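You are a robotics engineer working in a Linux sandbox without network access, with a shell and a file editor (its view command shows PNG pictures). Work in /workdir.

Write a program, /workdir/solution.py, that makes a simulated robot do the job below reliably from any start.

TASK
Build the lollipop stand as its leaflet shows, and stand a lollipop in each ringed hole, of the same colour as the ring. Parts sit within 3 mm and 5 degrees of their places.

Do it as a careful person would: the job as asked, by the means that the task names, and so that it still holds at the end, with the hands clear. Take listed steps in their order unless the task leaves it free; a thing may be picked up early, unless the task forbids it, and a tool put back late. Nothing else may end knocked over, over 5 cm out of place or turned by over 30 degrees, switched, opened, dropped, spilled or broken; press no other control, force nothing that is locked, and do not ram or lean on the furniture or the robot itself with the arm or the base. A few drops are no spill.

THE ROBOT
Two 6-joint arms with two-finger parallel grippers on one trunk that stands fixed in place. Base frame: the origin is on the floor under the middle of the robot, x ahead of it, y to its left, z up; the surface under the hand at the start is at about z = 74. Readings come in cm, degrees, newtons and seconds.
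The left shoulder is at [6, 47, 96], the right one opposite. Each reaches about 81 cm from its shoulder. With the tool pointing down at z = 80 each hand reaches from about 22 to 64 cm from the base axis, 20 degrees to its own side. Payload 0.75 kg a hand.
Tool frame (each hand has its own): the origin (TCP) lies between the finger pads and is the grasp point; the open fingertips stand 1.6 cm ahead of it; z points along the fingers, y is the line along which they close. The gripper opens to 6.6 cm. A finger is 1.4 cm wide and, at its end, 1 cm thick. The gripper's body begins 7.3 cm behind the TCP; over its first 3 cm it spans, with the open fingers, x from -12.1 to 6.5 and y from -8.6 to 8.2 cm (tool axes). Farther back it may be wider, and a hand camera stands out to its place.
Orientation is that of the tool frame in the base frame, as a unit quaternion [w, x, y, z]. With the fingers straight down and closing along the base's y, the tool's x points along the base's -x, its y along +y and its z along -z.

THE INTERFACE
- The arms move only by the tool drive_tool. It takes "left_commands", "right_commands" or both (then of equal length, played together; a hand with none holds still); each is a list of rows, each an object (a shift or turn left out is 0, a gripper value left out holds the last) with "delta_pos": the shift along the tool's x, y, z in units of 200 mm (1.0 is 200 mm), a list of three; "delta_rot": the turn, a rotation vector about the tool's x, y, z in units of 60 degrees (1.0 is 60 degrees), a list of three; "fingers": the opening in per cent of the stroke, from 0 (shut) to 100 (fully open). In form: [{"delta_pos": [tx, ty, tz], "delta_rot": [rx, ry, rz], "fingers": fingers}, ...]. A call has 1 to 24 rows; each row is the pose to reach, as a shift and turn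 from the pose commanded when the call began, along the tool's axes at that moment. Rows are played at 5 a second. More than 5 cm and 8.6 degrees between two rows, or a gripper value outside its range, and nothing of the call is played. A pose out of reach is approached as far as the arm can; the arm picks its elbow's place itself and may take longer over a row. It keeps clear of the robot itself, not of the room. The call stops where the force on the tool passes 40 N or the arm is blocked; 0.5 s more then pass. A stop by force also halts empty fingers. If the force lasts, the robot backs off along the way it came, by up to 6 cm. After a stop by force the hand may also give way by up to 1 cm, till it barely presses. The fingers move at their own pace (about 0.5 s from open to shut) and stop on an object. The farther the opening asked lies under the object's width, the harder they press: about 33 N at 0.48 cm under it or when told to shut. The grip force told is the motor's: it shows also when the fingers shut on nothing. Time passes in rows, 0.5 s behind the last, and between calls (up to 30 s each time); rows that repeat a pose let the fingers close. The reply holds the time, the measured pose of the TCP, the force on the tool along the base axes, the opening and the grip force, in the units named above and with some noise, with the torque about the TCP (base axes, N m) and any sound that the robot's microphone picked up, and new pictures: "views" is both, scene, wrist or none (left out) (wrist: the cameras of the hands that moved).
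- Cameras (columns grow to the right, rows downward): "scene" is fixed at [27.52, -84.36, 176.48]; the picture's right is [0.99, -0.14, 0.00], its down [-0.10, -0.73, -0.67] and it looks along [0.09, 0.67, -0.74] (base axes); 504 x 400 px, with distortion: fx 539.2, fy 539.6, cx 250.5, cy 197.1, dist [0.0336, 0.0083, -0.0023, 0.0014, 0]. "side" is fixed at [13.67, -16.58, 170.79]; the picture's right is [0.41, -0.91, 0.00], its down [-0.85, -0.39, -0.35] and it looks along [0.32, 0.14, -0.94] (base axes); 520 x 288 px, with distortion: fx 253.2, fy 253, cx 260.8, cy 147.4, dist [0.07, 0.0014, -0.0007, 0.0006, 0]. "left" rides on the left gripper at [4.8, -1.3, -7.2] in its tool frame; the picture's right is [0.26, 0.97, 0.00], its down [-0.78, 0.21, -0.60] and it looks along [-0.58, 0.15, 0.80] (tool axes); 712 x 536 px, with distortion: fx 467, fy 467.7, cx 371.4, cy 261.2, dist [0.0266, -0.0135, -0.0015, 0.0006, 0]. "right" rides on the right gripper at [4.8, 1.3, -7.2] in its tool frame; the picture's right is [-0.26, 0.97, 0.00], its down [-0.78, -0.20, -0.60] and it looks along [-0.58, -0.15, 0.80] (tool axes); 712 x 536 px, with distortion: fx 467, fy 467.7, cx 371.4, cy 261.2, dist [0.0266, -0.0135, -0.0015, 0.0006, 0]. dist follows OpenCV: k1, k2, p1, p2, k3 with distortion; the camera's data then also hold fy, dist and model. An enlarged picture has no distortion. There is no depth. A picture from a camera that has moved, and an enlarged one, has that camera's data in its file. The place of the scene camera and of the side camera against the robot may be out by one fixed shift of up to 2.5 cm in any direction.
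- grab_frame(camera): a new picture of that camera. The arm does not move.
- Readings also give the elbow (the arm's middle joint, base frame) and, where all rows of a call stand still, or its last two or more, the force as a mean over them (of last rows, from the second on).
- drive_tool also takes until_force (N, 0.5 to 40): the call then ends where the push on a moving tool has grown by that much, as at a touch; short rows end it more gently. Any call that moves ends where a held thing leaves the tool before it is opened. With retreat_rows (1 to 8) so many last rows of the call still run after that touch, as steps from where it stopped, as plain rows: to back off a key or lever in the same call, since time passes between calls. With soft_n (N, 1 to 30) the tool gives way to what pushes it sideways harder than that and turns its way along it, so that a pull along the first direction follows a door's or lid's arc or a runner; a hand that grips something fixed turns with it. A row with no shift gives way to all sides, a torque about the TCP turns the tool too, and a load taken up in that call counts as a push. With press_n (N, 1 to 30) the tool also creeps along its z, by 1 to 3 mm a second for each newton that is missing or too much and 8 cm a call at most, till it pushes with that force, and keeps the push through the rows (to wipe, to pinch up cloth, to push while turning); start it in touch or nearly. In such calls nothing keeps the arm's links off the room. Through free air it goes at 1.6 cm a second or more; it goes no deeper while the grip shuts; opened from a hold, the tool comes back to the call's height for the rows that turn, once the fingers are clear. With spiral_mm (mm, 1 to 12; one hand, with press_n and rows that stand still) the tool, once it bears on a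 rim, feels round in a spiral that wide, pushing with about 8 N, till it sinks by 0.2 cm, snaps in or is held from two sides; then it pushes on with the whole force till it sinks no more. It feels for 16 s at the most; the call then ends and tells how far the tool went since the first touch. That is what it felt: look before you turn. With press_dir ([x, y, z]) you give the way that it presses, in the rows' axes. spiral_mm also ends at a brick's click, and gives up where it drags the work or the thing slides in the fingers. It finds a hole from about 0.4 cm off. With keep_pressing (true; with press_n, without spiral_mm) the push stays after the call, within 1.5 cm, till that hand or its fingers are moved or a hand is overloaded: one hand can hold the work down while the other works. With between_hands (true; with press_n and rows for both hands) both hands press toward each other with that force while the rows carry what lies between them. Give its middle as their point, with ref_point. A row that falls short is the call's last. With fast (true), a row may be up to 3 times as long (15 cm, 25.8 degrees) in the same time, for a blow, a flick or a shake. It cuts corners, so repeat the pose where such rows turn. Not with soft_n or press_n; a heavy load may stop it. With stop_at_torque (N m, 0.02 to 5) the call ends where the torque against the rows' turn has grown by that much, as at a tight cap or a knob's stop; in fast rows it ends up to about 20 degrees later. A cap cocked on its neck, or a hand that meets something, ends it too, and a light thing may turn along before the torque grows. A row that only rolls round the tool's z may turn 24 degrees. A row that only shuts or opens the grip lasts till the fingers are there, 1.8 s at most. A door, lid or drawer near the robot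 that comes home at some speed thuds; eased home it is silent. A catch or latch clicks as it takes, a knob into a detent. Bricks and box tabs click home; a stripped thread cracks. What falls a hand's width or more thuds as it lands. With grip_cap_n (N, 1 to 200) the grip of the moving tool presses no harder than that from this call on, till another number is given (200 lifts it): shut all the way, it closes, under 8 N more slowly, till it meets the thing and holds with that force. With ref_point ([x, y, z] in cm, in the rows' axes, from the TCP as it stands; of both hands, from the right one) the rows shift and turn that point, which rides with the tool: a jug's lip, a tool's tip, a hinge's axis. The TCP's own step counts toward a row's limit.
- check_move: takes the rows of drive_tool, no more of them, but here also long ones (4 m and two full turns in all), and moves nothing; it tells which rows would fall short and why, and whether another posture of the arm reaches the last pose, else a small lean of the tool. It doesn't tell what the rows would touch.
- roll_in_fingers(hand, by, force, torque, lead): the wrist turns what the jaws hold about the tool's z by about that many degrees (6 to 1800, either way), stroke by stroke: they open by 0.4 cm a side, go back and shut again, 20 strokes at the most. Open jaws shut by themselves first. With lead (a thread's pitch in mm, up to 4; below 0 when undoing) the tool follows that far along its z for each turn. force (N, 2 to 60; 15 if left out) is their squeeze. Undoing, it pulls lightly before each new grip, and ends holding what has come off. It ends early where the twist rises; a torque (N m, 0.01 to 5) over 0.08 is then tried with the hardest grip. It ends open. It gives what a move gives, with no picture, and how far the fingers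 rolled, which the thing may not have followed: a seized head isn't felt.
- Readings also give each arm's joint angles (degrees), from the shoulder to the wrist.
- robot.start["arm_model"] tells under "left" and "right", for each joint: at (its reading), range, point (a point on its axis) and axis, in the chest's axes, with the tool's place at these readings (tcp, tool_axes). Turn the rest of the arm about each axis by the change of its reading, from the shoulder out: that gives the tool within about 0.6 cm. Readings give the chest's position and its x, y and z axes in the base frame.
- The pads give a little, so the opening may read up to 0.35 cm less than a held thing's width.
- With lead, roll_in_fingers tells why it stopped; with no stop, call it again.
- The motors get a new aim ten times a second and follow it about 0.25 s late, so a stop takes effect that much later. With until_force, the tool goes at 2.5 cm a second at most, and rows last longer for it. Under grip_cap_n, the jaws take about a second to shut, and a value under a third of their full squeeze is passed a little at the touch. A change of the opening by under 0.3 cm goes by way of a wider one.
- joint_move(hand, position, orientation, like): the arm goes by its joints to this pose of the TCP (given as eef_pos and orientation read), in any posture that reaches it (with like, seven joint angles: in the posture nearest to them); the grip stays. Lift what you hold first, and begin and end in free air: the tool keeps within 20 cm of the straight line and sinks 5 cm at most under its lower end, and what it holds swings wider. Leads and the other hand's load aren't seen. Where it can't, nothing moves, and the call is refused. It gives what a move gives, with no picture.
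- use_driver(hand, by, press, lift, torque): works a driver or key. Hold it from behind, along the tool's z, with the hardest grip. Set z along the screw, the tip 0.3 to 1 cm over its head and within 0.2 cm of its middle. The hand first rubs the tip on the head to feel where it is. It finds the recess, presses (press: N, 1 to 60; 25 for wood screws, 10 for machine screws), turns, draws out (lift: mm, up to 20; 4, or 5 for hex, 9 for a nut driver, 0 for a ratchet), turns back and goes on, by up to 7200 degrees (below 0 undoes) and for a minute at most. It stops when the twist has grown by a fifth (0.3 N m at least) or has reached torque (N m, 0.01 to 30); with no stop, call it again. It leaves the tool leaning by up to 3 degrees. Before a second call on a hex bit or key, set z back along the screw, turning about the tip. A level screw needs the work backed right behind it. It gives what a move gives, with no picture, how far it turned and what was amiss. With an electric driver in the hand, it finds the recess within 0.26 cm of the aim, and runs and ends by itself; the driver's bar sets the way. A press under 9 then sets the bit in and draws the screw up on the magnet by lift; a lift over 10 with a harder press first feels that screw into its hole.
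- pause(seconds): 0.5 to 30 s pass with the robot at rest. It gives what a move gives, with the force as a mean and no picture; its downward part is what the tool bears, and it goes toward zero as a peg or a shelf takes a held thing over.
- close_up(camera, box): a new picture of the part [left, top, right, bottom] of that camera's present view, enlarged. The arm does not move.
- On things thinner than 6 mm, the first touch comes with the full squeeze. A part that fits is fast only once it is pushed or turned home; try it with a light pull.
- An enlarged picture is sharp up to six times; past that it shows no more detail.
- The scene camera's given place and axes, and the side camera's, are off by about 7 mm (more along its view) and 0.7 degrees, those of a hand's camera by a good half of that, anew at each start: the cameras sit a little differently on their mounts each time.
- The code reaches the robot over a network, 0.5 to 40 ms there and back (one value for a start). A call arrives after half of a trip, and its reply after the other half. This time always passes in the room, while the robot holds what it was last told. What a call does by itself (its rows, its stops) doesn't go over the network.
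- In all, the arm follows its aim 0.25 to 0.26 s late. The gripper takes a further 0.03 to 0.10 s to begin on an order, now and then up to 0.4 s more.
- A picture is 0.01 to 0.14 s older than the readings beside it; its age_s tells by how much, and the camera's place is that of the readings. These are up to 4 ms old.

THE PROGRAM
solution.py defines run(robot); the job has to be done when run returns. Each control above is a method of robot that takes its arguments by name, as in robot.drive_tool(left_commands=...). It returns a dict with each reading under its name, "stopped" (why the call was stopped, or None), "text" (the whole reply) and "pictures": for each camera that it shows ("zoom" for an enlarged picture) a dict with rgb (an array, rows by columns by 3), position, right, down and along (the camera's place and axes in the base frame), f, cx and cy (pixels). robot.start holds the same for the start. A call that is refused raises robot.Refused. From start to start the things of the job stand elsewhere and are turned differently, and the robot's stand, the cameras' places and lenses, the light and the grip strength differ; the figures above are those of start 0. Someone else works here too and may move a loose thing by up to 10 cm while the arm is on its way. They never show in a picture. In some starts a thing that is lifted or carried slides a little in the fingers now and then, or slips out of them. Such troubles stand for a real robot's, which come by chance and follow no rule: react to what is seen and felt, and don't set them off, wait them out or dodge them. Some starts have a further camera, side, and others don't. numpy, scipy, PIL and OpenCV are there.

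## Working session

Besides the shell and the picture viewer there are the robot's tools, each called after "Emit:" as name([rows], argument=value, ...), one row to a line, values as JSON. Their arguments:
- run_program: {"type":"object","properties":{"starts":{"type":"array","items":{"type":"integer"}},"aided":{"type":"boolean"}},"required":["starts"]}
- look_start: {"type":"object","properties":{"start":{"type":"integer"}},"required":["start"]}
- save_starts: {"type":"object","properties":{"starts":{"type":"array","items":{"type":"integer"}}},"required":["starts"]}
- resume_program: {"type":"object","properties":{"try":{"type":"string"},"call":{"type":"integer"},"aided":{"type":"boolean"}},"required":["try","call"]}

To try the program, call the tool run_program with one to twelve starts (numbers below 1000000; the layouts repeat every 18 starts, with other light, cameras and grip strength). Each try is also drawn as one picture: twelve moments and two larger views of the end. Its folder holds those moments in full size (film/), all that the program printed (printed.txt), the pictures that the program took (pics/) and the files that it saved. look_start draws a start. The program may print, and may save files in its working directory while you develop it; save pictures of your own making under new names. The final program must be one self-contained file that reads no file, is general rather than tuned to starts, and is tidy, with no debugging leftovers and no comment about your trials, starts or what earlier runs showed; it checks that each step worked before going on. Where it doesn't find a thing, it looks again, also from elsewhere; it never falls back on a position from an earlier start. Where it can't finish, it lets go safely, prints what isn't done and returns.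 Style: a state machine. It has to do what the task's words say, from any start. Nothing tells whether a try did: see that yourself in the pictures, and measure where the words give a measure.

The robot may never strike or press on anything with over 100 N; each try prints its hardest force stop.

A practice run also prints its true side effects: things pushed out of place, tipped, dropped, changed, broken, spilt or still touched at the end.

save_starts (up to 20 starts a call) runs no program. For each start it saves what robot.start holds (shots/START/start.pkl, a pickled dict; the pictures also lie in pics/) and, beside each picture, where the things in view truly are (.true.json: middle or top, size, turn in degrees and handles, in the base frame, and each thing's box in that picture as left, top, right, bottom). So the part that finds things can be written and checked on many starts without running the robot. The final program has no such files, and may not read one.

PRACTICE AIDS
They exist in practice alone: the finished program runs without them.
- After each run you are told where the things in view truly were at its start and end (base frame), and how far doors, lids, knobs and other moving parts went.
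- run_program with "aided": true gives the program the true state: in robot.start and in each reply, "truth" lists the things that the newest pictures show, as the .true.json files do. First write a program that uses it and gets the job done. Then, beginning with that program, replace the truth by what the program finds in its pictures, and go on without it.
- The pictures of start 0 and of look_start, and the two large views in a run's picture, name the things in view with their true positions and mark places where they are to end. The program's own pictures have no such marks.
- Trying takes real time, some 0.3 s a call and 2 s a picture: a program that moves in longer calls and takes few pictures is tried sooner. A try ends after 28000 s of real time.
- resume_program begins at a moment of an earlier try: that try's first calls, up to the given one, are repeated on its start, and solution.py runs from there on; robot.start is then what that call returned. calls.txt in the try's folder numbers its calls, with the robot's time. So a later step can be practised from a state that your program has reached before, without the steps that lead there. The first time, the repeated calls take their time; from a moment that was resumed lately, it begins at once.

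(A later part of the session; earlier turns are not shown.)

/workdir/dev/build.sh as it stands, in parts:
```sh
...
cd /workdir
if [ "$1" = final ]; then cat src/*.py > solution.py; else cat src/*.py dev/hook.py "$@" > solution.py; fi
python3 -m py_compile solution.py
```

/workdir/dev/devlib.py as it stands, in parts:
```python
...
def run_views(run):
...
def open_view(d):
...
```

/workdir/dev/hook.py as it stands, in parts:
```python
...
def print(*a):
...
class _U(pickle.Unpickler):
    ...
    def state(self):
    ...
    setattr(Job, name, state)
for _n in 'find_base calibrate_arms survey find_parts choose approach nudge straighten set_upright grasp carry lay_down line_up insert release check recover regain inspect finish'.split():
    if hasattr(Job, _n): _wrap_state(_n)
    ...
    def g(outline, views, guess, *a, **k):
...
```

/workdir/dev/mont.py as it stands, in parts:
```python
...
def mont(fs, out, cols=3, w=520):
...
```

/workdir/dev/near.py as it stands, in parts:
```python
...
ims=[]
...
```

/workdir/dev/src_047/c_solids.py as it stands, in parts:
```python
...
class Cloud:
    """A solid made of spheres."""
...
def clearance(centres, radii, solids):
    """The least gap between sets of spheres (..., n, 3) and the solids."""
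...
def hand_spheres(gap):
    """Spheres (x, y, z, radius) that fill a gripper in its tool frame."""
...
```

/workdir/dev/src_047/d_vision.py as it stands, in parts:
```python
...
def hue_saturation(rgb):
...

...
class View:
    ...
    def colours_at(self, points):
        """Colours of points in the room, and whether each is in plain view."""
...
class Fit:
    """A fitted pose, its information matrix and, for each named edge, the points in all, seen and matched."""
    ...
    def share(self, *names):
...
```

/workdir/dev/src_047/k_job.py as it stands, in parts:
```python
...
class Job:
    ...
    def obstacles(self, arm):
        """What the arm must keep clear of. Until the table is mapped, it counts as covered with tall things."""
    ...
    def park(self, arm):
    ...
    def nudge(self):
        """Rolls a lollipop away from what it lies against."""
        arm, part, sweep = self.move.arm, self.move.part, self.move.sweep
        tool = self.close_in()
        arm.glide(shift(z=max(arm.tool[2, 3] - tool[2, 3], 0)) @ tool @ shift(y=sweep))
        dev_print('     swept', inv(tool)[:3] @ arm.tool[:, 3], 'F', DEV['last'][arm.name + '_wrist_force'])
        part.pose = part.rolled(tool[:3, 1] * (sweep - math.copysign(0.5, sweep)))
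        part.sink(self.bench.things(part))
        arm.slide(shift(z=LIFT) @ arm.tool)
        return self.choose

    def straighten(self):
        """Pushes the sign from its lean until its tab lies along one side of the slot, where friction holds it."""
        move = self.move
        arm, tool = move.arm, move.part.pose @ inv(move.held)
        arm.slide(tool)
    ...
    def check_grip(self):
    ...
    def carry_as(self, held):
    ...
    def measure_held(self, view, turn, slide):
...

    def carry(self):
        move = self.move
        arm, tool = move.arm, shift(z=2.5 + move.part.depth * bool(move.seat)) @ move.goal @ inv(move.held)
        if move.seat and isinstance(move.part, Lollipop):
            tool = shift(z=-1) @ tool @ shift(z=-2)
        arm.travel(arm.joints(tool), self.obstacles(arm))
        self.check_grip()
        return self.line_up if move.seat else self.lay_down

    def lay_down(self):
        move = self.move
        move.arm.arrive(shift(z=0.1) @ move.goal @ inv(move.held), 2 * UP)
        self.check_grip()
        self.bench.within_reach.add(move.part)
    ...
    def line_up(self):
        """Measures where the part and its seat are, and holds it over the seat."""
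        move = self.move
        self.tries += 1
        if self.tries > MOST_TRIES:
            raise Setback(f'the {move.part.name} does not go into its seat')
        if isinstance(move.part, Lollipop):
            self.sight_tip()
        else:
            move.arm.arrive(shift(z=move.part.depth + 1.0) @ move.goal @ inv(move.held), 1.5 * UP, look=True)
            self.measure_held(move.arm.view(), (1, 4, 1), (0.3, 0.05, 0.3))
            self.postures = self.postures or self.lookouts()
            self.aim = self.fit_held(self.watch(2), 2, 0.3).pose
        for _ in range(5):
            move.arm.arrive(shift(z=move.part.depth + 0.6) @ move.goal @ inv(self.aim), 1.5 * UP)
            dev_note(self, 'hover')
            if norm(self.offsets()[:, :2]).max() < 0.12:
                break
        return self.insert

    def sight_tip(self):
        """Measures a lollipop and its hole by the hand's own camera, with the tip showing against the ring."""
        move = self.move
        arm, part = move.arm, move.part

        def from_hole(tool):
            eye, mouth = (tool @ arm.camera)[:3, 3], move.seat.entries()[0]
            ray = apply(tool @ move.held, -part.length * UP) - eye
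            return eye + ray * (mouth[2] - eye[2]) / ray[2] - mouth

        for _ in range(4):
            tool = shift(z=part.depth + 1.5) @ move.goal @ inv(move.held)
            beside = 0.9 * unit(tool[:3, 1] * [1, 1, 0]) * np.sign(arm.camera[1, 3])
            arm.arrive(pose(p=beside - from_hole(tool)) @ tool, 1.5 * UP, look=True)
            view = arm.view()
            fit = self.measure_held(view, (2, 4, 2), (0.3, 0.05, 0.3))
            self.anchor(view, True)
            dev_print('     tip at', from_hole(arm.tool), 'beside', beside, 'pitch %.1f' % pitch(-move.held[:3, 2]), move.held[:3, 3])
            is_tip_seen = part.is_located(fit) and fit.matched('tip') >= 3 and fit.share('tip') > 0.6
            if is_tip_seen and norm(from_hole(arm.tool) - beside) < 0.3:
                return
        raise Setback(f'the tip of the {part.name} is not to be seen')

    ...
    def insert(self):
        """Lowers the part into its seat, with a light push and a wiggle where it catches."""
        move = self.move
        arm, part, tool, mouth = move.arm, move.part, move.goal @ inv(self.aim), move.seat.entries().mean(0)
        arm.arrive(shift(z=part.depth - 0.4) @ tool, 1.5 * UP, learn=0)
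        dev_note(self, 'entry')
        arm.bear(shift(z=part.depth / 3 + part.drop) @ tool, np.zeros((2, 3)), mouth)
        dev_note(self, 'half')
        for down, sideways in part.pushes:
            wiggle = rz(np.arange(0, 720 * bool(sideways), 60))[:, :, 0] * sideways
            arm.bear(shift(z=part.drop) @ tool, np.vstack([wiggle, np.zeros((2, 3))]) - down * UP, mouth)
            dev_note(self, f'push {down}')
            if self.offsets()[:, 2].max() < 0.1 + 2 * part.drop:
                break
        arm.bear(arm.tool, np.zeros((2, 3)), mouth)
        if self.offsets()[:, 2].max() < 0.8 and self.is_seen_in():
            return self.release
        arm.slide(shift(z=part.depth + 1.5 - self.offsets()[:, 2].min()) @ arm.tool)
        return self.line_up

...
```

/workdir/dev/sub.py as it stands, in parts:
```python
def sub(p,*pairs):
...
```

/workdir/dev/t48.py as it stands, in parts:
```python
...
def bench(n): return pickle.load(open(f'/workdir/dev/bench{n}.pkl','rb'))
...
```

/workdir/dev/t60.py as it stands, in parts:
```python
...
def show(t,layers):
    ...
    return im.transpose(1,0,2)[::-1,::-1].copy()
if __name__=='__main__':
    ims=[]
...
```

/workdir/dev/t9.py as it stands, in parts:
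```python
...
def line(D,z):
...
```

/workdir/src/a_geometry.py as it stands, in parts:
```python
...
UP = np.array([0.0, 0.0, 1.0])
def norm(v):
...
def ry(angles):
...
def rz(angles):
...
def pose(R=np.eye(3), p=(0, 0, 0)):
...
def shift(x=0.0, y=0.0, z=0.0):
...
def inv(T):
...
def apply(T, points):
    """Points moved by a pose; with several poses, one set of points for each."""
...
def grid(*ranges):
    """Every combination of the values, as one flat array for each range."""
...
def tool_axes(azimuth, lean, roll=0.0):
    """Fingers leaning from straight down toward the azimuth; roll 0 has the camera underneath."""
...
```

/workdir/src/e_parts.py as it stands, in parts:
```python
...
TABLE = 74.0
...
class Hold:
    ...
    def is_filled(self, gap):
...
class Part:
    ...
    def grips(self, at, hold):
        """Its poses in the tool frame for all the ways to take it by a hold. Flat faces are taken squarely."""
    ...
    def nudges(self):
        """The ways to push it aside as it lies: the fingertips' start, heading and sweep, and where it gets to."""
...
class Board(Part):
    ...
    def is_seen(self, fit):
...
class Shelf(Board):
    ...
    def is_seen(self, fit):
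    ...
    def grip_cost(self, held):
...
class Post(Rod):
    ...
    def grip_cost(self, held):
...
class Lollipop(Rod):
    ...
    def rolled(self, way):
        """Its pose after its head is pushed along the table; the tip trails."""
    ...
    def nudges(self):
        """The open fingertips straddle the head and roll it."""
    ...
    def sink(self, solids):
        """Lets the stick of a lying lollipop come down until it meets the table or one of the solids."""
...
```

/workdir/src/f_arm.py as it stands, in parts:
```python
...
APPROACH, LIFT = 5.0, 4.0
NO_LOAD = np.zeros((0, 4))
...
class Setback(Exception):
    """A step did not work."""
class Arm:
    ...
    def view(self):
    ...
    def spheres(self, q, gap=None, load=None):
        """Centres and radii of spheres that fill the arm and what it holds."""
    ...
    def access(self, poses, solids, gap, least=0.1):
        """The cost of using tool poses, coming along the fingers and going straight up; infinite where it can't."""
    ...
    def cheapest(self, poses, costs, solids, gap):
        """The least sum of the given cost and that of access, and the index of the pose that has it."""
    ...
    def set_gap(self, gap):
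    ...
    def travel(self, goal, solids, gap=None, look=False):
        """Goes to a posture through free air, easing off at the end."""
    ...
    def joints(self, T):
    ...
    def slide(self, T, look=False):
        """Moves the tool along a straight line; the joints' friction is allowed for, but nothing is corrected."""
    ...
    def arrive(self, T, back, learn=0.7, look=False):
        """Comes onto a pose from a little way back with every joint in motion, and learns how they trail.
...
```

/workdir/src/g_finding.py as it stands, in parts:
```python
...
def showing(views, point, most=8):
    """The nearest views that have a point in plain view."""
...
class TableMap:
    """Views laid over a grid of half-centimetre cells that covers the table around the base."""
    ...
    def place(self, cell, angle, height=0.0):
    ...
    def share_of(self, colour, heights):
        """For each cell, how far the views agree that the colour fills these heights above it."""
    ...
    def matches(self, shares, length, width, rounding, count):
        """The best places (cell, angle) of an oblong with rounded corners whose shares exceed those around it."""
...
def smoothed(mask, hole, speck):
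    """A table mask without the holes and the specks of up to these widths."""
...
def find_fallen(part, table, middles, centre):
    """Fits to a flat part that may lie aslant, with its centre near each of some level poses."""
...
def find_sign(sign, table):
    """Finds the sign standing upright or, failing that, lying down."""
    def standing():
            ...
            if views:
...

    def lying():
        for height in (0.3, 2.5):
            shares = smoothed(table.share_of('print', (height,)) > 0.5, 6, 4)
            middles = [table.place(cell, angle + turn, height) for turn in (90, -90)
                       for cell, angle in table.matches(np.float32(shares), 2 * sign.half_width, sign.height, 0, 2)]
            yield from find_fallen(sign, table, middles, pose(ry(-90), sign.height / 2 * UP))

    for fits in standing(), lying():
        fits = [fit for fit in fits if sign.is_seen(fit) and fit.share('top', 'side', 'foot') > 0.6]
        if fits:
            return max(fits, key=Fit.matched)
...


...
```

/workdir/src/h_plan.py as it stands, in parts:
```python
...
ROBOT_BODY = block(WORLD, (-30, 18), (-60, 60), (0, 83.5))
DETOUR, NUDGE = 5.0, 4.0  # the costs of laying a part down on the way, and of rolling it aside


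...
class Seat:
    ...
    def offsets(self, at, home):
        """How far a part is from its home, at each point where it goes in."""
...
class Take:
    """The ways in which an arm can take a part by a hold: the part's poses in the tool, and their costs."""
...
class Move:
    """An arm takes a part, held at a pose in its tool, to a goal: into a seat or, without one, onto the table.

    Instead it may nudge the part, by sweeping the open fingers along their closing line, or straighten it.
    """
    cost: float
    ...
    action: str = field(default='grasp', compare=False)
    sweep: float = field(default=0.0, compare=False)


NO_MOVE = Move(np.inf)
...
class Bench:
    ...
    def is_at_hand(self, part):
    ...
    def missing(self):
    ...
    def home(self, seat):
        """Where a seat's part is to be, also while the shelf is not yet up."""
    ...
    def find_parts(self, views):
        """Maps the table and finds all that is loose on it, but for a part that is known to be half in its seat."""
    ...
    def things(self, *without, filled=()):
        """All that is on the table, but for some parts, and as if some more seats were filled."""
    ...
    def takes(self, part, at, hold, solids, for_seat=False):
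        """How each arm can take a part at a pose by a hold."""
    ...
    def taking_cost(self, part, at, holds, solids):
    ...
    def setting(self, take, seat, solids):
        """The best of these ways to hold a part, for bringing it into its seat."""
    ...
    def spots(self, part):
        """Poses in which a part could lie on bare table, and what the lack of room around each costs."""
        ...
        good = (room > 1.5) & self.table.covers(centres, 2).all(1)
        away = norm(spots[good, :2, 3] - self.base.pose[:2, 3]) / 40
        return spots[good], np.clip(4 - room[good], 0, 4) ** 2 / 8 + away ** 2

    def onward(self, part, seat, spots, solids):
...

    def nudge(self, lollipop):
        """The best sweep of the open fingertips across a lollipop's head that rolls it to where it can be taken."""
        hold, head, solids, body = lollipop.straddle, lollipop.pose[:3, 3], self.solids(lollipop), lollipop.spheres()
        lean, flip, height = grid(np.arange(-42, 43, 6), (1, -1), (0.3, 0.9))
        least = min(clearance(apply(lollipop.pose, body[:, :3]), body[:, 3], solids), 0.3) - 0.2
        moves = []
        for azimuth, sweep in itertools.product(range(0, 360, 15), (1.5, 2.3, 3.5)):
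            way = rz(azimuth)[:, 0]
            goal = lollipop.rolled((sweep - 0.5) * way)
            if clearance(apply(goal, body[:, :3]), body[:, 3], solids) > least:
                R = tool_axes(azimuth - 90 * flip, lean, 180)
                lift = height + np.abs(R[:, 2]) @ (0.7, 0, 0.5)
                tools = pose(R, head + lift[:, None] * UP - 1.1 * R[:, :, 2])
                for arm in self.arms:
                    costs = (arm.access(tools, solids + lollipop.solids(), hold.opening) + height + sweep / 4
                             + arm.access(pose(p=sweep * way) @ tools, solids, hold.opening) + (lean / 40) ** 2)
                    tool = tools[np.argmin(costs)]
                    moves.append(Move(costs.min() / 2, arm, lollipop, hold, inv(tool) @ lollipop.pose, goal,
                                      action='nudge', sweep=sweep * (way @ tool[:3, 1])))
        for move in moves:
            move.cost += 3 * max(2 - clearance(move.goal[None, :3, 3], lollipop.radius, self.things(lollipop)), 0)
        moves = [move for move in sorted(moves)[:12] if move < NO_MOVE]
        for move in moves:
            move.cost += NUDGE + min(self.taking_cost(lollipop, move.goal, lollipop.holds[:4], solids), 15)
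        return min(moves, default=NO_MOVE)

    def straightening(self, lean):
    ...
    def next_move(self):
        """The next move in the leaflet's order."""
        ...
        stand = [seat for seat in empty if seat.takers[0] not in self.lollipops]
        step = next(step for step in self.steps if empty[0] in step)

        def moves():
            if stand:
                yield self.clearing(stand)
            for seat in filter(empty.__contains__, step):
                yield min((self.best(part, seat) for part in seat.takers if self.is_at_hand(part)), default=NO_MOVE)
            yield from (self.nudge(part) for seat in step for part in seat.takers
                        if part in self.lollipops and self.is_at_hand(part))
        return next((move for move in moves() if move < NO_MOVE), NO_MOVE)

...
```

```bash
cd /workdir; sed -n 140,275p src/d_vision.py; cd dev; cat > t73.py <<'EOF'
from t60 import *
run,c0,c1=sys.argv[1].split(':'); c0,c1=int(c0),int(c1)
j=state(run,c1,'find_parts'); b=j.bench; V=[open_view(d) for d in run_views(run) if c0<d['call']<=c1]
t=TableMap(b.base.pose,V); sign=b.sign
ims=[show(t,[(t.share_of('print',(0.3,))>0.5,(0,255,0)),(t.share_of('print',(2.5,))>0.5,(255,0,0))])]
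c=np.array([float(x) for x in sys.argv[2].split(',')])
for v in showing(V,c,3):
    ims.append(bgr(v)); col=v.colours_at(c[None]+np.array([[0,0,0],[0,4,0],[0,-4,0],[3,0,0],[-3,0,0]]))[0]; print(col, hue_saturation(col))
mont(ims,'/workdir/v/m.png',2,600)
EOF
rm -f ../v/m.png; python3 t73.py 047_start8:234:252 36.6,-8.1,75.7
```

```text
# ---------------------------------------------------------------- fitting outlines to pictures

@dataclass
class Edge:
    """Points along a part of a thing's outline; the cue tells how its inner side looks."""
    name: str
    cue: str
    points: np.ndarray
    along: np.ndarray
    outward: np.ndarray

    def without(self, dropped):
        return Edge(self.name, self.cue, self.points[~dropped], self.along[~dropped], self.outward[~dropped])


def line_edge(name, cue, a, b, outward, count):
    a, b = np.asarray(a, float), np.asarray(b, float)
    points = a + (np.arange(count)[:, None] + 0.5) / count * (b - a)
    return Edge(name, cue, points, np.tile(unit(b - a), (count, 1)), np.tile(outward, (count, 1)))


def arc_edge(name, cue, centre, radius, count, axes=np.eye(3), span=(0, 360)):
    angles = np.radians(span[0] + (np.arange(count)[:, None] + 0.5) / count * (span[1] - span[0]))
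    radial = np.cos(angles) * axes[:, 0] + np.sin(angles) * axes[:, 1]
    return Edge(name, cue, centre + radius * radial, np.cross(axes[:, 2], radial), radial)


def stands_out(inner, outer, cue):
    """How well two colours suit the two sides of an edge, up to 1. A 'plain' thing may be lighter or darker."""
    if cue in TINTS:
        return likeness(*hue_saturation(inner), cue) - likeness(*hue_saturation(outer), cue)
    ratios = np.log((inner + 25) / (outer + 25))
    if cue == 'light':
        return np.minimum(4 * ratios.mean(-1), 1)
    plain = np.clip(3 - 10 * hue_saturation(inner)[1], 0, 1) * np.clip(inner.mean(-1) / 25 - 2, 0, 1)
    return plain * np.minimum(np.maximum(7 * ratios.max(-1), -4 * ratios.min(-1)), 1)


def seek_edge(view, T, edge, reach):
    """Looks for an edge across its projection: pixels found, their normals, and which were seen and found."""
    points = apply(T, edge.points)
    pixels = view.pixels(points)
    along = view.pixels(points + 0.01 * edge.along @ T[:3, :3].T) - pixels
    outward = view.pixels(points + 0.01 * edge.outward @ T[:3, :3].T) - pixels
    normals = along[:, ::-1] * [1, -1] / (np.linalg.norm(along, axis=1, keepdims=True) + 1e-9)
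    normals *= np.where(np.sum(normals * outward, 1) < 0, -1, 1)[:, None]
    steps = np.arange(-round(2 * reach) - 6, round(2 * reach) + 7) / 2
    colours, clear = view.sample(pixels[:, None] + steps[:, None] * normals[:, None])
    offsets = steps[6:-6]
    drop = stands_out(colours[:, 3:-9], colours[:, 9:-3], edge.cue) * (clear[:, 3:-9] & clear[:, 9:-3])
    best = np.argmax(drop * (1 - 0.4 * (offsets / reach) ** 2), 1)
    rows = np.arange(len(best))
    contrast = np.linalg.norm(colours[:, 2:] - colours[:, :-2], axis=2)
    near = best[:, None] + 5 + np.arange(-3, 4)
    peak = near[rows, np.argmax(contrast[rows[:, None], near], 1)]
    a, b, c = (contrast[rows, peak + k] for k in (-1, 0, 1))
    offset = steps[peak + 1] + 0.5 * np.clip(0.5 * (a - c) / np.minimum(a - 2 * b + c, -1e-6), -1, 1)
    seen = clear[:, len(steps) // 2] & (points[:, 2] > 1)
    return pixels + offset[:, None] * normals, normals, seen, seen & (drop[rows, best] > 0.22)


@dataclass
class Fit:
    """A fitted pose, its information matrix and, for each named edge, the points in all, seen and matched."""
    pose: np.ndarray
    information: np.ndarray
    counts: dict

    def total(self, names):
        rows = [row for name, row in self.counts.items() if not names or name in names]
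        return np.sum(rows, axis=0) if rows else np.zeros(3)

    def seen(self, *names):
        return int(self.total(names)[1])

    def matched(self, *names):
        return int(self.total(names)[2])

    def share(self, *names):
        return self.matched(*names) / max(self.seen(*names), 1)


NOT_FOUND = Fit(None, None, {})


def doubt(turn, move, about=np.eye(4)):
    """The covariance of a pose that may be out by `turn` and `move` in a frame that is given relative to it."""
    R, p = about[:3, :3], about[:3, 3]
    spreads = np.block([[R, np.zeros((3, 3))], [np.radians(np.cross(p, R.T).T), R]])
    spreads = spreads * np.r_[np.broadcast_to(turn, 3), np.broadcast_to(move, 3)]
    return spreads @ spreads.T


def fit_outline(outline, views, guess, covariance, reaches, slack=2.0, start=None):
    """Moves a thing from a guessed pose, as far as its covariance allows, onto its edges in the views.

    outline(eye) lists its edges as seen from a point; reaches are the search widths in pixels, round by round.
    """
    prior = np.linalg.inv(covariance)
    T, information, counts = guess if start is None else start, prior, {}
    for reach in reaches:
        finds = []
        for view in views:
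            local = view.local(T)
            edges = [edge for edge in outline(inv(local)[:3, 3]) if len(edge.points)]
            if edges:
                names = np.concatenate([[edge.name] * len(edge.points) for edge in edges])
                points = np.concatenate([edge.points for edge in edges])
                sought = map(np.concatenate, zip(*(seek_edge(view, local, edge, reach) for edge in edges)))
                finds.append((view, names, points, *sought))
        scale = max(0.5 * slack, reach / 4)
        for _ in range(4):
            information, tallies = prior.copy(), []
            pull = -prior @ to_twist(inv(guess) @ T)
            for view, names, points, pixels, normals, seen, found in finds:
                local = view.local(T)
                P = apply(local, points)
                miss = np.sum((view.pixels(P) - pixels) * normals, 1)
                n = normals * view.focal / P[:, 2:]
                n = np.column_stack([n, -np.sum(n * P[:, :2], 1) / P[:, 2]]) @ local[:3, :3]
                J = np.column_stack([np.radians(np.cross(points, n)), n])
                weights = found * 0.25 / (scale ** 2 + miss ** 2)
                information += J.T @ (J * weights[:, None])
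                pull -= J.T @ (weights * miss)
                tallies.append((names, np.column_stack([np.ones(len(miss)), seen, found & (np.abs(miss) < slack)])))
            T = T @ from_twist(np.linalg.solve(information, pull))
        counts = {}
        for names, tally in tallies:
            for name in set(names):
                counts[name] = counts.get(name, 0) + tally[names == name].sum(0)
    return Fit(T, information, counts)
[[187.22  80.53  52.2 ]
 [181.88  82.38  57.19]
 [187.86  79.95  49.63]
 [192.73 128.2   39.51]
 [149.78  86.49  82.18]] (array([11.48, 11.01, 12.04, 35.2 ,  3.27], dtype=float32), array([0.62, 0.59, 0.63, 0.65, 0.41], dtype=float32))
[[224.65 143.04 131.41]
 [216.74 106.64  80.75]
 [215.3  136.8  125.3 ]
 [229.87 177.36 128.35]
 [176.73 118.03 121.03]] (array([ 6.57, 10.32,  6.74, 28.85, -2.61], dtype=float32), array([0.37, 0.55, 0.37, 0.36, 0.3 ], dtype=float32))
[[243.48 167.05 154.21]
 [239.57 158.61 143.89]
 [247.07 174.18 161.39]
 [231.41 171.21 106.86]
 [247.11 250.45 262.69]] (array([   7.64,    8.21,    7.95,   31.1 , -131.76], dtype=float32), array([0.33, 0.35, 0.31, 0.44, 0.05], dtype=float32))
```

View /workdir/v/m.png

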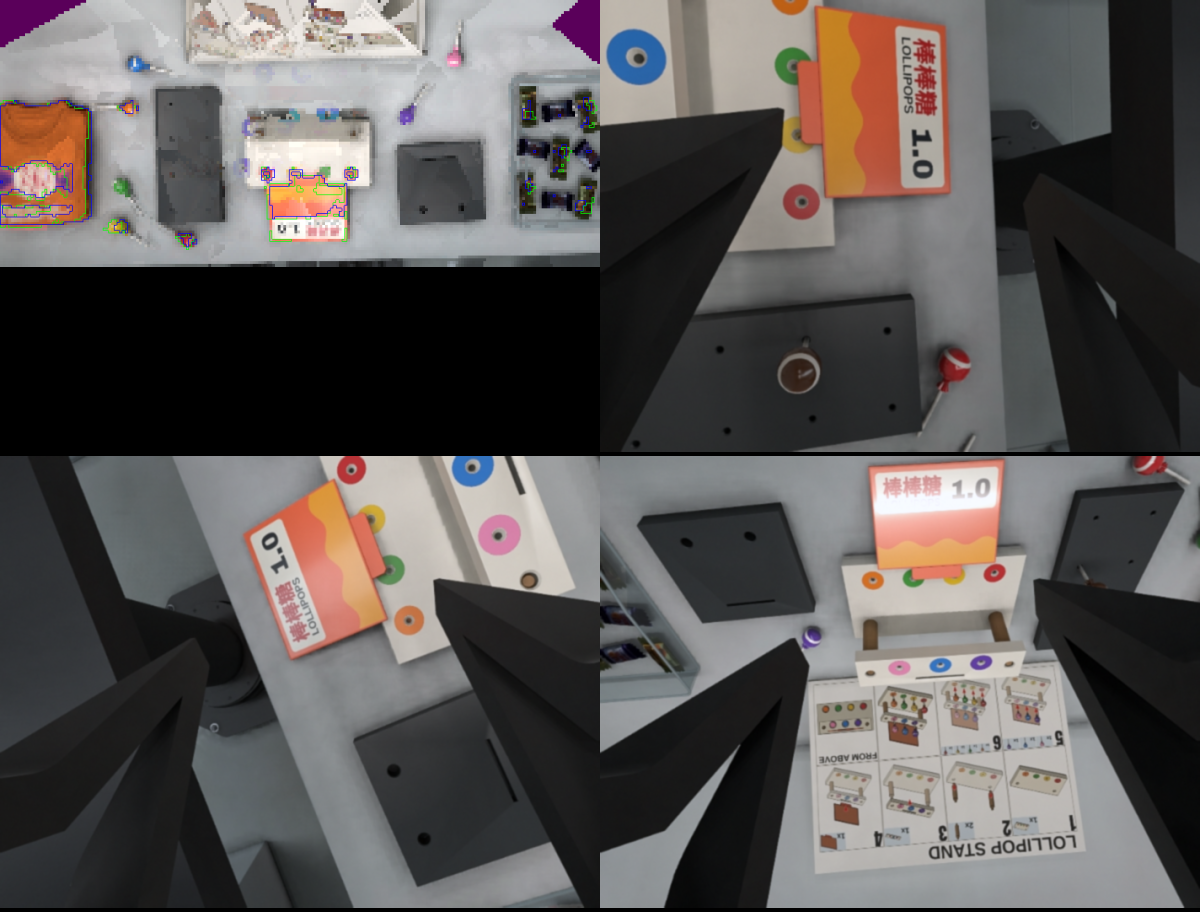

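```bash
cd /workdir/dev; cat > t74.py <<'EOF'
from t60 import *
run,c0,c1=sys.argv[1].split(':'); c0,c1=int(c0),int(c1)
j=state(run,c1,'find_parts'); b=j.bench; V=[open_view(d) for d in run_views(run) if c0<d['call']<=c1]
t=TableMap(b.base.pose,V); sign=b.sign
for height in (0.3,2.5):
    shares = smoothed(t.share_of('print', (height,)) > 0.25, 6, 4)
    ms=t.matches(np.float32(shares), 14, 10.6, 0, 3)
    for cell,angle in ms:
        for turn in (90,-90):
            m=t.place(cell,angle+turn,height)
            fs=list(find_fallen(sign,t,[m],pose(ry(-90), sign.height / 2 * UP)))
            f=max(fs,key=Fit.matched,default=None)
            print(height,m[:3,3],angle+turn,None if f is None else (apply(f.pose,(0,0,5.3)),f.pose[:3,2],{str(k):v[1:] for k,v in f.counts.items()}))
EOF
python3 t74.py 047_start8:234:252
```

```text
0.3 [37.83 -5.44 74.3 ] 95.71428571428571 (array([37.87, -6.42, 75.4 ]), array([-0.01,  1.  ,  0.05]), {'foot': array([96.,  7.]), 'tab': array([112.,  20.]), 'top': array([160., 123.]), 'side': array([228., 104.])})
0.3 [37.83 -5.44 74.3 ] -84.28571428571429 (array([37.84, -6.05, 75.09]), array([ 0. , -1. ,  0.1]), {'foot': array([95., 46.]), 'tab': array([112.,   1.]), 'top': array([160.,  11.]), 'side': array([220., 115.])})
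0.3 [37.22 -9.93 74.3 ] 264.2857142857143 (array([37.76, -9.86, 75.63]), array([-0.05, -1.  ,  0.06]), {'foot': array([95., 21.]), 'tab': array([112.,   5.]), 'top': array([166., 120.]), 'side': array([261.,  94.])})
0.3 [37.22 -9.93 74.3 ] 84.28571428571428 (array([37.85, -9.74, 74.49]), array([0.02, 1.  , 0.  ]), {'foot': array([105.,  47.]), 'tab': array([98.,  0.]), 'top': array([168.,   8.]), 'side': array([259., 133.])})
0.3 [41.  42.  74.3] 90.0 (array([40.96, 42.82, 73.2 ]), array([0.02, 1.  , 0.01]), {'foot': array([91., 11.]), 'tab': array([112.,   7.]), 'top': array([123.,  14.]), 'side': array([209.,  75.])})
0.3 [41.  42.  74.3] -90.0 (array([42.27, 40.62, 78.02]), array([-0.  , -1.  , -0.04]), {'foot': array([56.,  3.]), 'tab': array([56., 34.]), 'top': array([143.,  12.]), 'side': array([174.,  86.])})
2.5 [37.27 -7.93 76.5 ] 175.71428571428572 (array([36.06, -8.11, 75.55]), array([-0.97,  0.02, -0.24]), {'foot': array([96., 89.]), 'tab': array([112.,  60.]), 'top': array([160., 158.]), 'side': array([240., 235.])})
2.5 [37.27 -7.93 76.5 ] -4.285714285714278 (array([36.11, -8.12, 75.53]), array([ 0.97, -0.02,  0.24]), {'foot': array([96., 90.]), 'tab': array([87.,  0.]), 'top': array([160.,  89.]), 'side': array([240., 236.])})
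2.5 [ 42.1  -55.56  76.5 ] 164.28571428571428 (array([ 41.97, -54.9 ,  78.26]), array([-0.9 ,  0.2 , -0.38]), {'foot': array([50.,  8.]), 'tab': array([59.,  6.]), 'top': array([101.,  14.]), 'side': array([140.,  35.])})
2.5 [ 42.1  -55.56  76.5 ] -15.714285714285708 (array([ 42.14, -54.64,  77.98]), array([ 0.89, -0.26, -0.36]), {'foot': array([58.,  4.]), 'tab': array([62., 10.]), 'top': array([97., 24.]), 'side': array([142.,  35.])})
2.5 [ 48.1  -55.71  76.5 ] 90.0 (array([ 48.1 , -56.92,  75.06]), array([-0.06,  0.75, -0.66]), {'foot': array([27.,  1.]), 'tab': array([44., 22.]), 'top': array([77.,  8.]), 'side': array([80., 11.])})
2.5 [ 48.1  -55.71  76.5 ] -90.0 (array([ 48.78, -58.14,  77.36]), array([-0.09, -0.99,  0.06]), {'foot': array([38., 18.]), 'tab': array([56.,  0.]), 'top': array([55., 12.]), 'side': array([78., 20.])})
```

```bash
cd /workdir/dev; cat > /tmp/e1.py <<'EOF'
from sub import sub
sub('src/g_finding.py',
("""            shares = smoothed(table.share_of('print', (height,)) > 0.5, 6, 4)
            middles = [table.place(cell, angle + turn, height) for turn in (90, -90)
                       for cell, angle in table.matches(np.float32(shares), 2 * sign.half_width, sign.height, 0, 2)]
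""","""            shares = np.float32(smoothed(table.share_of('print', (height,)) > 0.25, 6, 4))
            middles = [table.place(cell, angle + turn, height) for turn in (0, 90, 180, 270)
                       for cell, angle in table.matches(shares, 2 * sign.half_width, sign.height + 1, 0, 2)]
"""),
("""    for fits in standing(), lying():
        fits = [fit for fit in fits if sign.is_seen(fit) and fit.share('top', 'side', 'foot') > 0.6]
""","""    for fits, least_share in (standing(), 0.6), (lying(), 0.7):
        fits = [fit for fit in fits if sign.is_seen(fit) and fit.share('top', 'side', 'foot') > least_share]
"""))
sub('src/h_plan.py',
("""DETOUR, NUDGE = 5.0, 4.0  # the costs of laying a part down on the way, and of rolling it aside
""","""DETOUR, NUDGE = 5.0, 4.0  # the costs of laying a part down on the way, and of pushing it aside
MEETING = (42, 0, TABLE + 34)  # where one hand may pass a part to the other
"""),
("""    \"\"\"An arm takes a part, held at a pose in its tool, to a goal: into a seat or, without one, onto the table.

    Instead it may nudge the part, by sweeping the open fingers along their closing line, or straighten it.
""","""    \"\"\"An arm takes a part, held at a pose in its tool, to a goal: in a seat, on the table, or in the air, from
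    where the other arm's onward move goes on.

    Instead it may nudge or straighten the part, by sweeping the fingers along their closing line.
"""),
("""    sweep: float = field(default=0.0, compare=False)
""","""    sweep: float = field(default=0.0, compare=False)
    onward: 'Move' = field(default=None, compare=False)
"""),
("""        away = norm(spots[good, :2, 3] - self.base.pose[:2, 3]) / 40
        return spots[good], np.clip(4 - room[good], 0, 4) ** 2 / 8 + away ** 2
""","""        spots, room = spots[good], room[good]
        away = norm(spots[:, :2, 3] - self.base.pose[:2, 3]) / 40
        tried = sum(norm(spots[:, :3, 3] - move.goal[:3, 3]) < 10 for move in self.failures if not move.seat)
        return spots, np.clip(4 - room, 0, 4) ** 2 / 8 + away ** 2 + 2 * tried
"""),
("""    def nudge(self, lollipop):
        \"\"\"The best sweep of the open fingertips across a lollipop's head that rolls it to where it can be taken.\"\"\"
        hold, head, solids, body = lollipop.straddle, lollipop.pose[:3, 3], self.solids(lollipop), lollipop.spheres()
        lean, flip, height = grid(np.arange(-42, 43, 6), (1, -1), (0.3, 0.9))
        least = min(clearance(apply(lollipop.pose, body[:, :3]), body[:, 3], solids), 0.3) - 0.2
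        moves = []
        for azimuth, sweep in itertools.product(range(0, 360, 15), (1.5, 2.3, 3.5)):
            way = rz(azimuth)[:, 0]
            goal = lollipop.rolled((sweep - 0.5) * way)
            if clearance(apply(goal, body[:, :3]), body[:, 3], solids) > least:
                R = tool_axes(azimuth - 90 * flip, lean, 180)
                lift = height + np.abs(R[:, 2]) @ (0.7, 0, 0.5)
                tools = pose(R, head + lift[:, None] * UP - 1.1 * R[:, :, 2])
                for arm in self.arms:
                    costs = (arm.access(tools, solids + lollipop.solids(), hold.opening) + height + sweep / 4
                             + arm.access(pose(p=sweep * way) @ tools, solids, hold.opening) + (lean / 40) ** 2)
                    tool = tools[np.argmin(costs)]
                    moves.append(Move(costs.min() / 2, arm, lollipop, hold, inv(tool) @ lollipop.pose, goal,
                                      action='nudge', sweep=sweep * (way @ tool[:3, 1])))
        for move in moves:
            move.cost += 3 * max(2 - clearance(move.goal[None, :3, 3], lollipop.radius, self.things(lollipop)), 0)
        moves = [move for move in sorted(moves)[:12] if move < NO_MOVE]
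        for move in moves:
            move.cost += NUDGE + min(self.taking_cost(lollipop, move.goal, lollipop.holds[:4], solids), 15)
        return min(moves, default=NO_MOVE)
""","""    def handing(self, part, seat):
        \"\"\"The best move that takes up a fallen part and offers it to the other hand, to bring into its seat.\"\"\"
        solids, firm, best = self.solids(part), part.holds[0], NO_MOVE
        offers = pose(Rotation.random(3000, np.random.default_rng(0)).as_matrix(), MEETING)
        helds = part.grips(self.home(seat), firm)
        onwards = {arm.other: self.setting(Take(arm, part, firm, helds, part.grip_cost(helds)), seat, solids)
                   for arm in self.arms}
        for take in (take for hold in part.holds for take in self.takes(part, part.pose, hold, solids)):
            onward = onwards[take.arm]
            if onward < NO_MOVE:
                giving, taking = hand_spheres(take.hold.release), hand_spheres(firm.opening)
                room = clearance(apply(onward.held @ inv(take.helds), giving[:, :3]), giving[:, 3],
                                 [Cloud(taking[:, :3], taking[:, 3])])
                take.costs += np.where(room > 0.8, np.maximum(2.5 - room, 0), np.inf)
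                costs = onward.cost + onward.arm.access(offers @ inv(onward.held), solids, firm.opening)
                for i in np.argsort(take.costs)[:10]:
                    cost, (j,) = take.arm.cheapest(offers @ inv(take.helds[i]), costs + take.costs[i], solids,
                                                   take.hold.release)
                    best = min(best, Move(cost, take.arm, part, take.hold, take.helds[i], offers[j], onward=onward))
        return best

    def nudge(self, part):
        \"\"\"The best sweep of the fingertips that pushes a lying part to where it can be taken.\"\"\"
        hold, solids, body = part.nudging, self.solids(part), part.spheres()
        lean, flip, height = grid(np.arange(-42, 43, 6), (1, -1), (0.3, 0.9))
        least = min(clearance(apply(part.pose, body[:, :3]), body[:, 3], solids), 0.3) - 0.2
        moves = []
        for start, azimuth, sweep, goal in part.nudges():
            if clearance(apply(goal, body[:, :3]), body[:, 3], solids) > least:
                way, R = rz(azimuth)[:, 0], tool_axes(azimuth - 90 * flip, lean, 180)
                lift = height + np.abs(R[:, 2]) @ (0.7, 0, 0.5)
                tools = pose(R, start + lift[:, None] * UP - 1.1 * R[:, :, 2])
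                for arm in self.arms:
                    costs = (arm.access(tools, solids + part.solids(), hold.opening) + height + sweep / 4
                             + arm.access(pose(p=sweep * way) @ tools, solids, hold.opening) + (lean / 40) ** 2)
                    tool = tools[np.argmin(costs)]
                    moves.append(Move(costs.min() / 2, arm, part, hold, inv(tool) @ part.pose, goal,
                                      action='nudge', sweep=sweep * (way @ tool[:3, 1])))
        for move in moves:
            move.cost += 3 * max(3.4 - clearance(move.goal[None, :3, 3], 0, self.things(part)), 0)
        moves = [move for move in sorted(moves)[:16] if move < NO_MOVE]
        for move in moves:
            move.cost += NUDGE + min(self.taking_cost(part, move.goal, part.holds[:4], solids), 15)
        return min(moves, default=NO_MOVE)
"""),
("""            for seat in filter(empty.__contains__, step):
                yield min((self.best(part, seat) for part in seat.takers if self.is_at_hand(part)), default=NO_MOVE)
            yield from (self.nudge(part) for seat in step for part in seat.takers
                        if part in self.lollipops and self.is_at_hand(part))
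""","""            for seat, parts in due.items():
                yield min((self.best(part, seat) for part in parts), default=NO_MOVE)
            for seat, parts in due.items():
                yield from (self.handing(part, seat) for part in parts if not isinstance(part, Rod))
                yield from map(self.nudge, parts)
"""),
("""        step = next(step for step in self.steps if empty[0] in step)

""","""        step = next(step for step in self.steps if empty[0] in step)
        due = {seat: list(filter(self.is_at_hand, seat.takers)) for seat in step if seat in empty}

"""))
sub('src/k_job.py',
("""        \"\"\"Rolls a lollipop away from what it lies against.\"\"\"
""","""        \"\"\"Pushes a part away from what it lies against. Only a lollipop's new place can be foreseen.\"\"\"
"""),
("""        part.pose = part.rolled(tool[:3, 1] * (sweep - math.copysign(0.5, sweep)))
        part.sink(self.bench.things(part))
        arm.slide(shift(z=LIFT) @ arm.tool)
        return self.choose
""","""        arm.slide(shift(z=LIFT) @ arm.tool)
        if not isinstance(part, Lollipop):
            return self.survey
        part.pose = part.rolled(tool[:3, 1] * (sweep - math.copysign(0.5, sweep)))
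        part.sink(self.bench.things(part))
        return self.choose
"""),
("""    def carry(self):
        move = self.move
        arm, tool = move.arm, shift(z=2.5 + move.part.depth * bool(move.seat)) @ move.goal @ inv(move.held)
        if move.seat and isinstance(move.part, Lollipop):
            tool = shift(z=-1) @ tool @ shift(z=-2)
        arm.travel(arm.joints(tool), self.obstacles(arm))
        self.check_grip()
        return self.line_up if move.seat else self.lay_down

    def lay_down(self):
        move = self.move
        move.arm.arrive(shift(z=0.1) @ move.goal @ inv(move.held), 2 * UP)
""","""    def over_goal(self, height):
        \"\"\"The tool's pose with the held part this high over its goal, where the hand must still have room.\"\"\"
        move = self.move
        tool = move.goal @ inv(self.aim)
        room = clearance(*move.arm.spheres(move.arm.joints(tool), load=NO_LOAD), self.bench.solids())
        if room < -0.5 and move.part.resting is not None:
            raise Setback(f'the {move.part.name} has turned in the fingers')
        return shift(z=height) @ tool

    def carry(self):
        move = self.move
        arm, tool = move.arm, self.over_goal(2.5 + move.part.depth * bool(move.seat))
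        if move.seat and isinstance(move.part, Lollipop):
            tool = shift(z=-1) @ tool @ shift(z=-2)
        arm.travel(arm.joints(tool), self.obstacles(arm))
        self.check_grip()
        return self.line_up if move.seat else self.hand_over if move.onward else self.lay_down

    def hand_over(self):
        \"\"\"The other hand takes the part from the one that holds it up.\"\"\"
        offer, onward = self.move, self.move.onward
        giver, taker = offer.arm, onward.arm
        self.measure_held(giver.view(), (2, 8, 2), (0.5, 0.1, 0.5), offer.held)
        tool = giver.tool @ offer.held @ inv(onward.held)
        taker.travel(taker.joints(tool @ shift(z=-APPROACH)), self.obstacles(taker), onward.hold.opening)
        taker.arrive(tool, -2.5 * tool[:3, 2], learn=0)
        taker.set_gap(0)
        if not onward.hold.is_filled(taker.gap):
            taker.set_gap(onward.hold.opening)
            taker.slide(tool @ shift(z=-APPROACH))
            raise Setback(f'the {taker.name} hand missed the {offer.part.name}')
        self.move, giver.load = onward, NO_LOAD
        self.carry_as(onward.held)
        giver.set_gap(offer.hold.release)
        giver.slide(giver.tool @ shift(z=-APPROACH))
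        self.park(giver)
        self.measure_held(taker.view(), (2, 8, 2), (0.6, 0.1, 0.6))
        return self.carry

    def lay_down(self):
        move = self.move
        move.arm.arrive(self.over_goal(0.1), 2 * UP)
"""),
("""            move.arm.arrive(shift(z=move.part.depth + 1.0) @ move.goal @ inv(move.held), 1.5 * UP, look=True)
""","""            move.arm.arrive(self.over_goal(move.part.depth + 1.0), 1.5 * UP, look=True)
"""),
("""            move.arm.arrive(shift(z=move.part.depth + 0.6) @ move.goal @ inv(self.aim), 1.5 * UP)
""","""            move.arm.arrive(self.over_goal(move.part.depth + 0.6), 1.5 * UP)
"""),
("""            tool = shift(z=part.depth + 1.5) @ move.goal @ inv(move.held)
""","""            tool = self.over_goal(part.depth + 1.5)
"""),
("""            if self.offsets()[:, 2].max() < 0.1 + 2 * part.drop:
""","""            if self.offsets()[:, 2].max() < 0.1 + 2 * part.drop or norm(arm.force) > 20:
"""))
sub('src/k_job.py',("(0.5, 0.1, 0.5), offer.held)","(0.5, 0.1, 0.5))"))
sub('dev/hook.py',("grasp carry lay_down","grasp carry hand_over lay_down"))
EOF
PYTHONPATH=. python3 /tmp/e1.py; cat sub.py; cat t71.py; python3 t72.py 047_start8:234:252:sign
```

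```text
def sub(p,*pairs):
    p='/workdir/'+p; s=open(p).read()
    for a,b in pairs:
        assert s.count(a)==1,(p,a,s.count(a))
        s=s.replace(a,b)
    open(p,'w').write(s)
from t27 import *
for run,call in (('047_start0',100),('047_start17',144),('047_start3',121)):
    j=state(run,call,'choose'); b=j.bench
    p=[p for p in b.posts if b.is_at_hand(p)][0]; seat=[s for s in b.seats if s.part is None][0]
    print(run,p.pose[:3,3],p.pose[:3,2])
    for hold in [Hold([(0,0,z) for z in (0,2.8,-2.8)],2.0,2.9,1,8,1.2,(0,-12,12,-24,24)),Hold([(0,0,z) for z in (4.5,-4.5)],1.0,1.9,1,8,1.2,(0,-12,12,-24,24,-36,36))]:
        t0=time.time(); T=list(b.takes(p,p.pose,hold,b.solids(p)))
        print('  ',hold.opening,hold.depth,[(t.arm.name,len(t.costs),t.costs.min().round(1)) for t in T],[round(b.laying(t,*b.spots(p)).cost,1) for t in T],time.time()-t0)
        for t in T:
            h=t.helds[np.argmin(t.costs)]; print('      ',(p.pose@inv(h))[:3,2],(p.pose@inv(h))[:3,1],h[:3,3])
j=state('047_start4',204,'choose'); b=j.bench; p=b.shelf; print(apply(inv(b.base.pose),p.pose[:3,3]))
for y in (7.5,8.5,9.3,9.8):
    T=list(b.takes(p,p.pose,Hold([(0,s*y,-0.55) for s in (1,-1)],4.8,5.6),b.solids(p))); print(y,[(t.arm.name,len(t.costs),t.costs.min().round(1)) for t in T])
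047_start8:234:252:sign 17 11.0s (array([41.2 , -8.22, 76.86]), array([ 0.24, -0.02, -0.97]), array([-0.97,  0.02, -0.25])) {'top': array([160., 157.]), 'side': array([240., 235.]), 'tab': array([131.,  64.]), 'foot': array([107., 100.])}
```

```bash
cd /workdir/dev; cat > t75.py <<'EOF'
from t60 import *
def fresh(b):
    return b
def tell(m):
    if not m<NO_MOVE: return 'none'
    t=m.part.pose@inv(m.held); g=m.goal@inv(m.held)
    s='%s %s %s %.1f h%s sweep %.1f tool %s %s goal %s z%s'%(m.part.name,m.arm.name,m.action,m.cost,m.part.holds.index(m.hold) if m.hold in m.part.holds else '-',m.sweep,t[:3,3],t[:3,2],m.goal[:3,3],g[:3,2])
    if m.onward: o=m.onward; s+='\n    onward %s %.1f held %s tool at meeting %s q %s / %s'%(o.arm.name,o.cost,inv(o.held)[:3,3],(m.goal@inv(o.held))[:3,2],m.arm.chain.joints(g).round(),o.arm.chain.joints(m.goal@inv(o.held)).round())
    return s
if __name__=='__main__':
  for a in sys.argv[1:]:
    a=a.split(':'); run=a[0]
    if len(a)==2: j=state(run,int(a[1]),'choose'); b=j.bench
    else:
        c0,c1=int(a[1]),int(a[2]); j=state(run,c1,'find_parts'); b=j.bench; V=[open_view(d) for d in run_views(run) if c0<d['call']<=c1]
        b.find_parts(V); print('missing',[p.name for p in b.missing()])
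    t0=time.time(); m=b.next_move(); print(run,'%.0fs'%(time.time()-t0),tell(m))
EOF
python3 t75.py 047_start0:100 047_start17:144 047_start3:121 047_start4:204 047_start7:129:148 047_start8:234:252
```

```text
047_start0 1s post right grasp 9.7 h2 sweep 0.0 tool [ 45.59 -11.31  78.73] [ 0. -0. -1.] goal [30.5  -2.59 75.  ] z[-0.  0. -1.]
047_start17 1s post right grasp 12.9 h3 sweep 0.0 tool [ 49.64 -22.15  78.2 ] [ 0.39 -0.13 -0.91] goal [ 30.25 -34.62  75.  ] z[ 0.08 -0.05 -1.  ]
047_start3 1s none
047_start4 2s shelf left nudge 7.9 h- sweep -5.5 tool [33.43  9.53 76.47] [ 0.19 -0.09 -0.98] goal [31.81 -6.7  75.66] z[ 0.2  -0.07 -0.98]
missing []
047_start7 3s shelf right grasp 3.5 h2 sweep 0.0 tool [ 38.08 -15.09  75.99] [ 0.   -0.01 -1.  ] goal [ 42.   0. 108.] z[0.37 0.93 0.04]
    onward left 1.0 held [0.   0.34 0.  ] tool at meeting [ 0.12 -0.97  0.21] q [ 37.  16. 100. 125.  41. 110.] / [ -38.   25.   99. -135.   61. -109.]
missing []
047_start8 1s none
```

```bash
cd /workdir/dev; cat > t76.py <<'EOF'
from t75 import *
run='047_start8'; j=state(run,252,'find_parts'); b=j.bench; V=[open_view(d) for d in run_views(run) if 234<d['call']<=252]
b.find_parts(V); p=b.sign; print(p.pose)
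for h in p.holds:
    H=p.grips(p.pose,h); T=list(b.takes(p,p.pose,h,b.solids(p))); print(len(H),[(t.arm.name,len(t.costs),t.costs.min()) for t in T])
h=p.holds[1]; H=p.grips(p.pose,h); tools=p.pose@inv(H); tips=hand_spheres(h.opening)[:12]
print(clearance(apply(tools,tips[:,:3]),tips[:,3],b.solids(p)).round(2)); print(clearance(apply(tools,tips[:,:3]),tips[:,3],p.solids()).round(2)); print(tools[:,:3,2][:40:4])
j=state('047_start3',121,'choose'); b=j.bench
p=[p for p in b.posts if b.is_at_hand(p)][0]; print(p.pose, apply(inv(b.base.pose),p.pose[:3,3]))
body=p.spheres(); S=b.solids(p)
print([round(float(clearance(apply(p.pose, body[:, :3]), body[:, 3], [s])),2) for s in S])
for s,az,sw,g in p.nudges(): print(s,round(az),sw,clearance(apply(g, body[:, :3]), body[:, 3], S).round(2), clearance(s[None]+UP*.8,0.5,S).round(2))
EOF
python3 t76.py; rm -f ../v/m.png; python3 near.py 2 500 047_start3:$(python3 -c "
from t27 import *
b=state('047_start3',121,'choose').bench; p=[p for p in b.posts if b.is_at_hand(p)][0]; print(','.join('%.1f'%x for x in p.pose[:3,3]))"):100,121
```

```text
[[ 0.24 -0.03 -0.97 41.2 ]
 [-0.02 -1.    0.02 -8.22]
 [-0.97  0.02 -0.25 76.86]
 [ 0.    0.    0.    1.  ]]
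0 []
74 []
[-0.21 -0.19 -0.17 -0.14 -0.12 -0.1  -0.08 -0.06 -0.03 -0.01  0.01  0.03  0.05  0.07  0.09  0.09  0.07  0.05  0.03  0.01 -0.01 -0.04 -0.06 -0.08 -0.1  -0.12 -0.15 -0.17 -0.19 -0.21 -0.23 -0.3  -0.38
 -0.46 -0.54 -0.55 -0.55 -0.55 -0.55 -0.54 -0.46 -0.38 -0.3  -0.23 -0.21 -0.19 -0.17 -0.15 -0.12 -0.1  -0.08 -0.06 -0.04 -0.01  0.01  0.03  0.05  0.07  0.09  0.09  0.07  0.05  0.03  0.01 -0.01 -0.03
 -0.06 -0.08 -0.1  -0.12 -0.14 -0.17 -0.19 -0.21]
[ 0.27  0.26  0.26  0.26  0.26  0.25  0.25  0.25  0.25  0.25  0.25  0.25  0.25  0.26  0.26  0.26  0.26  0.27  0.27  0.27  0.26  0.24  0.17  0.09  0.01 -0.07 -0.15 -0.23 -0.31 -0.39 -0.47 -0.55 -0.63
 -0.66 -0.69 -0.84 -0.71 -0.71 -0.84 -0.69 -0.66 -0.63 -0.55 -0.47 -0.39 -0.31 -0.23 -0.15 -0.07  0.01  0.09  0.17  0.24  0.26  0.27  0.27  0.27  0.26  0.26  0.26  0.26  0.25  0.25  0.25  0.25  0.25
  0.25  0.25  0.25  0.26  0.26  0.26  0.26  0.27]
[[-0.85  0.01 -0.53]
 [-0.67  0.   -0.75]
 [-0.44 -0.01 -0.9 ]
 [-0.17 -0.01 -0.99]
 [ 0.11 -0.02 -0.99]
 [ 0.38 -0.03 -0.93]
 [ 0.62 -0.03 -0.79]
 [ 0.81 -0.03 -0.58]
 [ 0.94 -0.03 -0.34]
 [ 1.   -0.03 -0.07]]
[[ -0.    -0.96   0.29  39.26]
 [ -0.01   0.29   0.96 -25.05]
 [ -1.    -0.    -0.01  75.07]
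 [  0.     0.     0.     1.  ]] [ -2.01 -21.5   -1.58]
[19.28, 0.41, 32.4, -1.05, 9.09, 22.65, 16.56, 5.6, 11.05, 11.51, 11.32, 24.59, 25.04, 46.65, 44.41, 48.86, 48.95, 48.95, 48.95, 9.79, 11.14, 5.15, 4.92, 46.08, 46.17, 40.74, 41.17, 34.16, 34.54]
[ 41.23 -18.55  74.04] -107 3.5 -1.05 -0.5
[ 41.23 -18.55  74.04] -107 5.5 -1.05 -0.5
[ 41.23 -18.55  74.04] -107 8 -1.05 -0.5
[ 40.45 -18.49  74.04] -82 3.5 -1.05 -0.5
[ 40.45 -18.49  74.04] -82 5.5 -1.05 -0.5
[ 40.45 -18.49  74.04] -82 8 -1.05 -0.5
[ 41.91 -18.93  74.04] -132 3.5 -1.05 -0.5
[ 41.91 -18.93  74.04] -132 5.5 -1.05 -0.5
[ 41.91 -18.93  74.04] -132 8 -0.38 -0.5
[ 37.28 -31.56  74.1 ] 73 3.5 -1.05 -0.5
[ 37.28 -31.56  74.1 ] 73 5.5 -1.05 -0.5
[ 37.28 -31.56  74.1 ] 73 8 -1.05 -0.5
[ 38.06 -31.62  74.1 ] 98 3.5 -1.05 -0.5
[ 38.06 -31.62  74.1 ] 98 5.5 -1.05 -0.5
[ 38.06 -31.62  74.1 ] 98 8 -0.81 -0.5
[ 36.61 -31.18  74.1 ] 48 3.5 -1.05 -0.32
[ 36.61 -31.18  74.1 ] 48 5.5 -1.05 -0.32
[ 36.61 -31.18  74.1 ] 48 8 -1.05 -0.32
```

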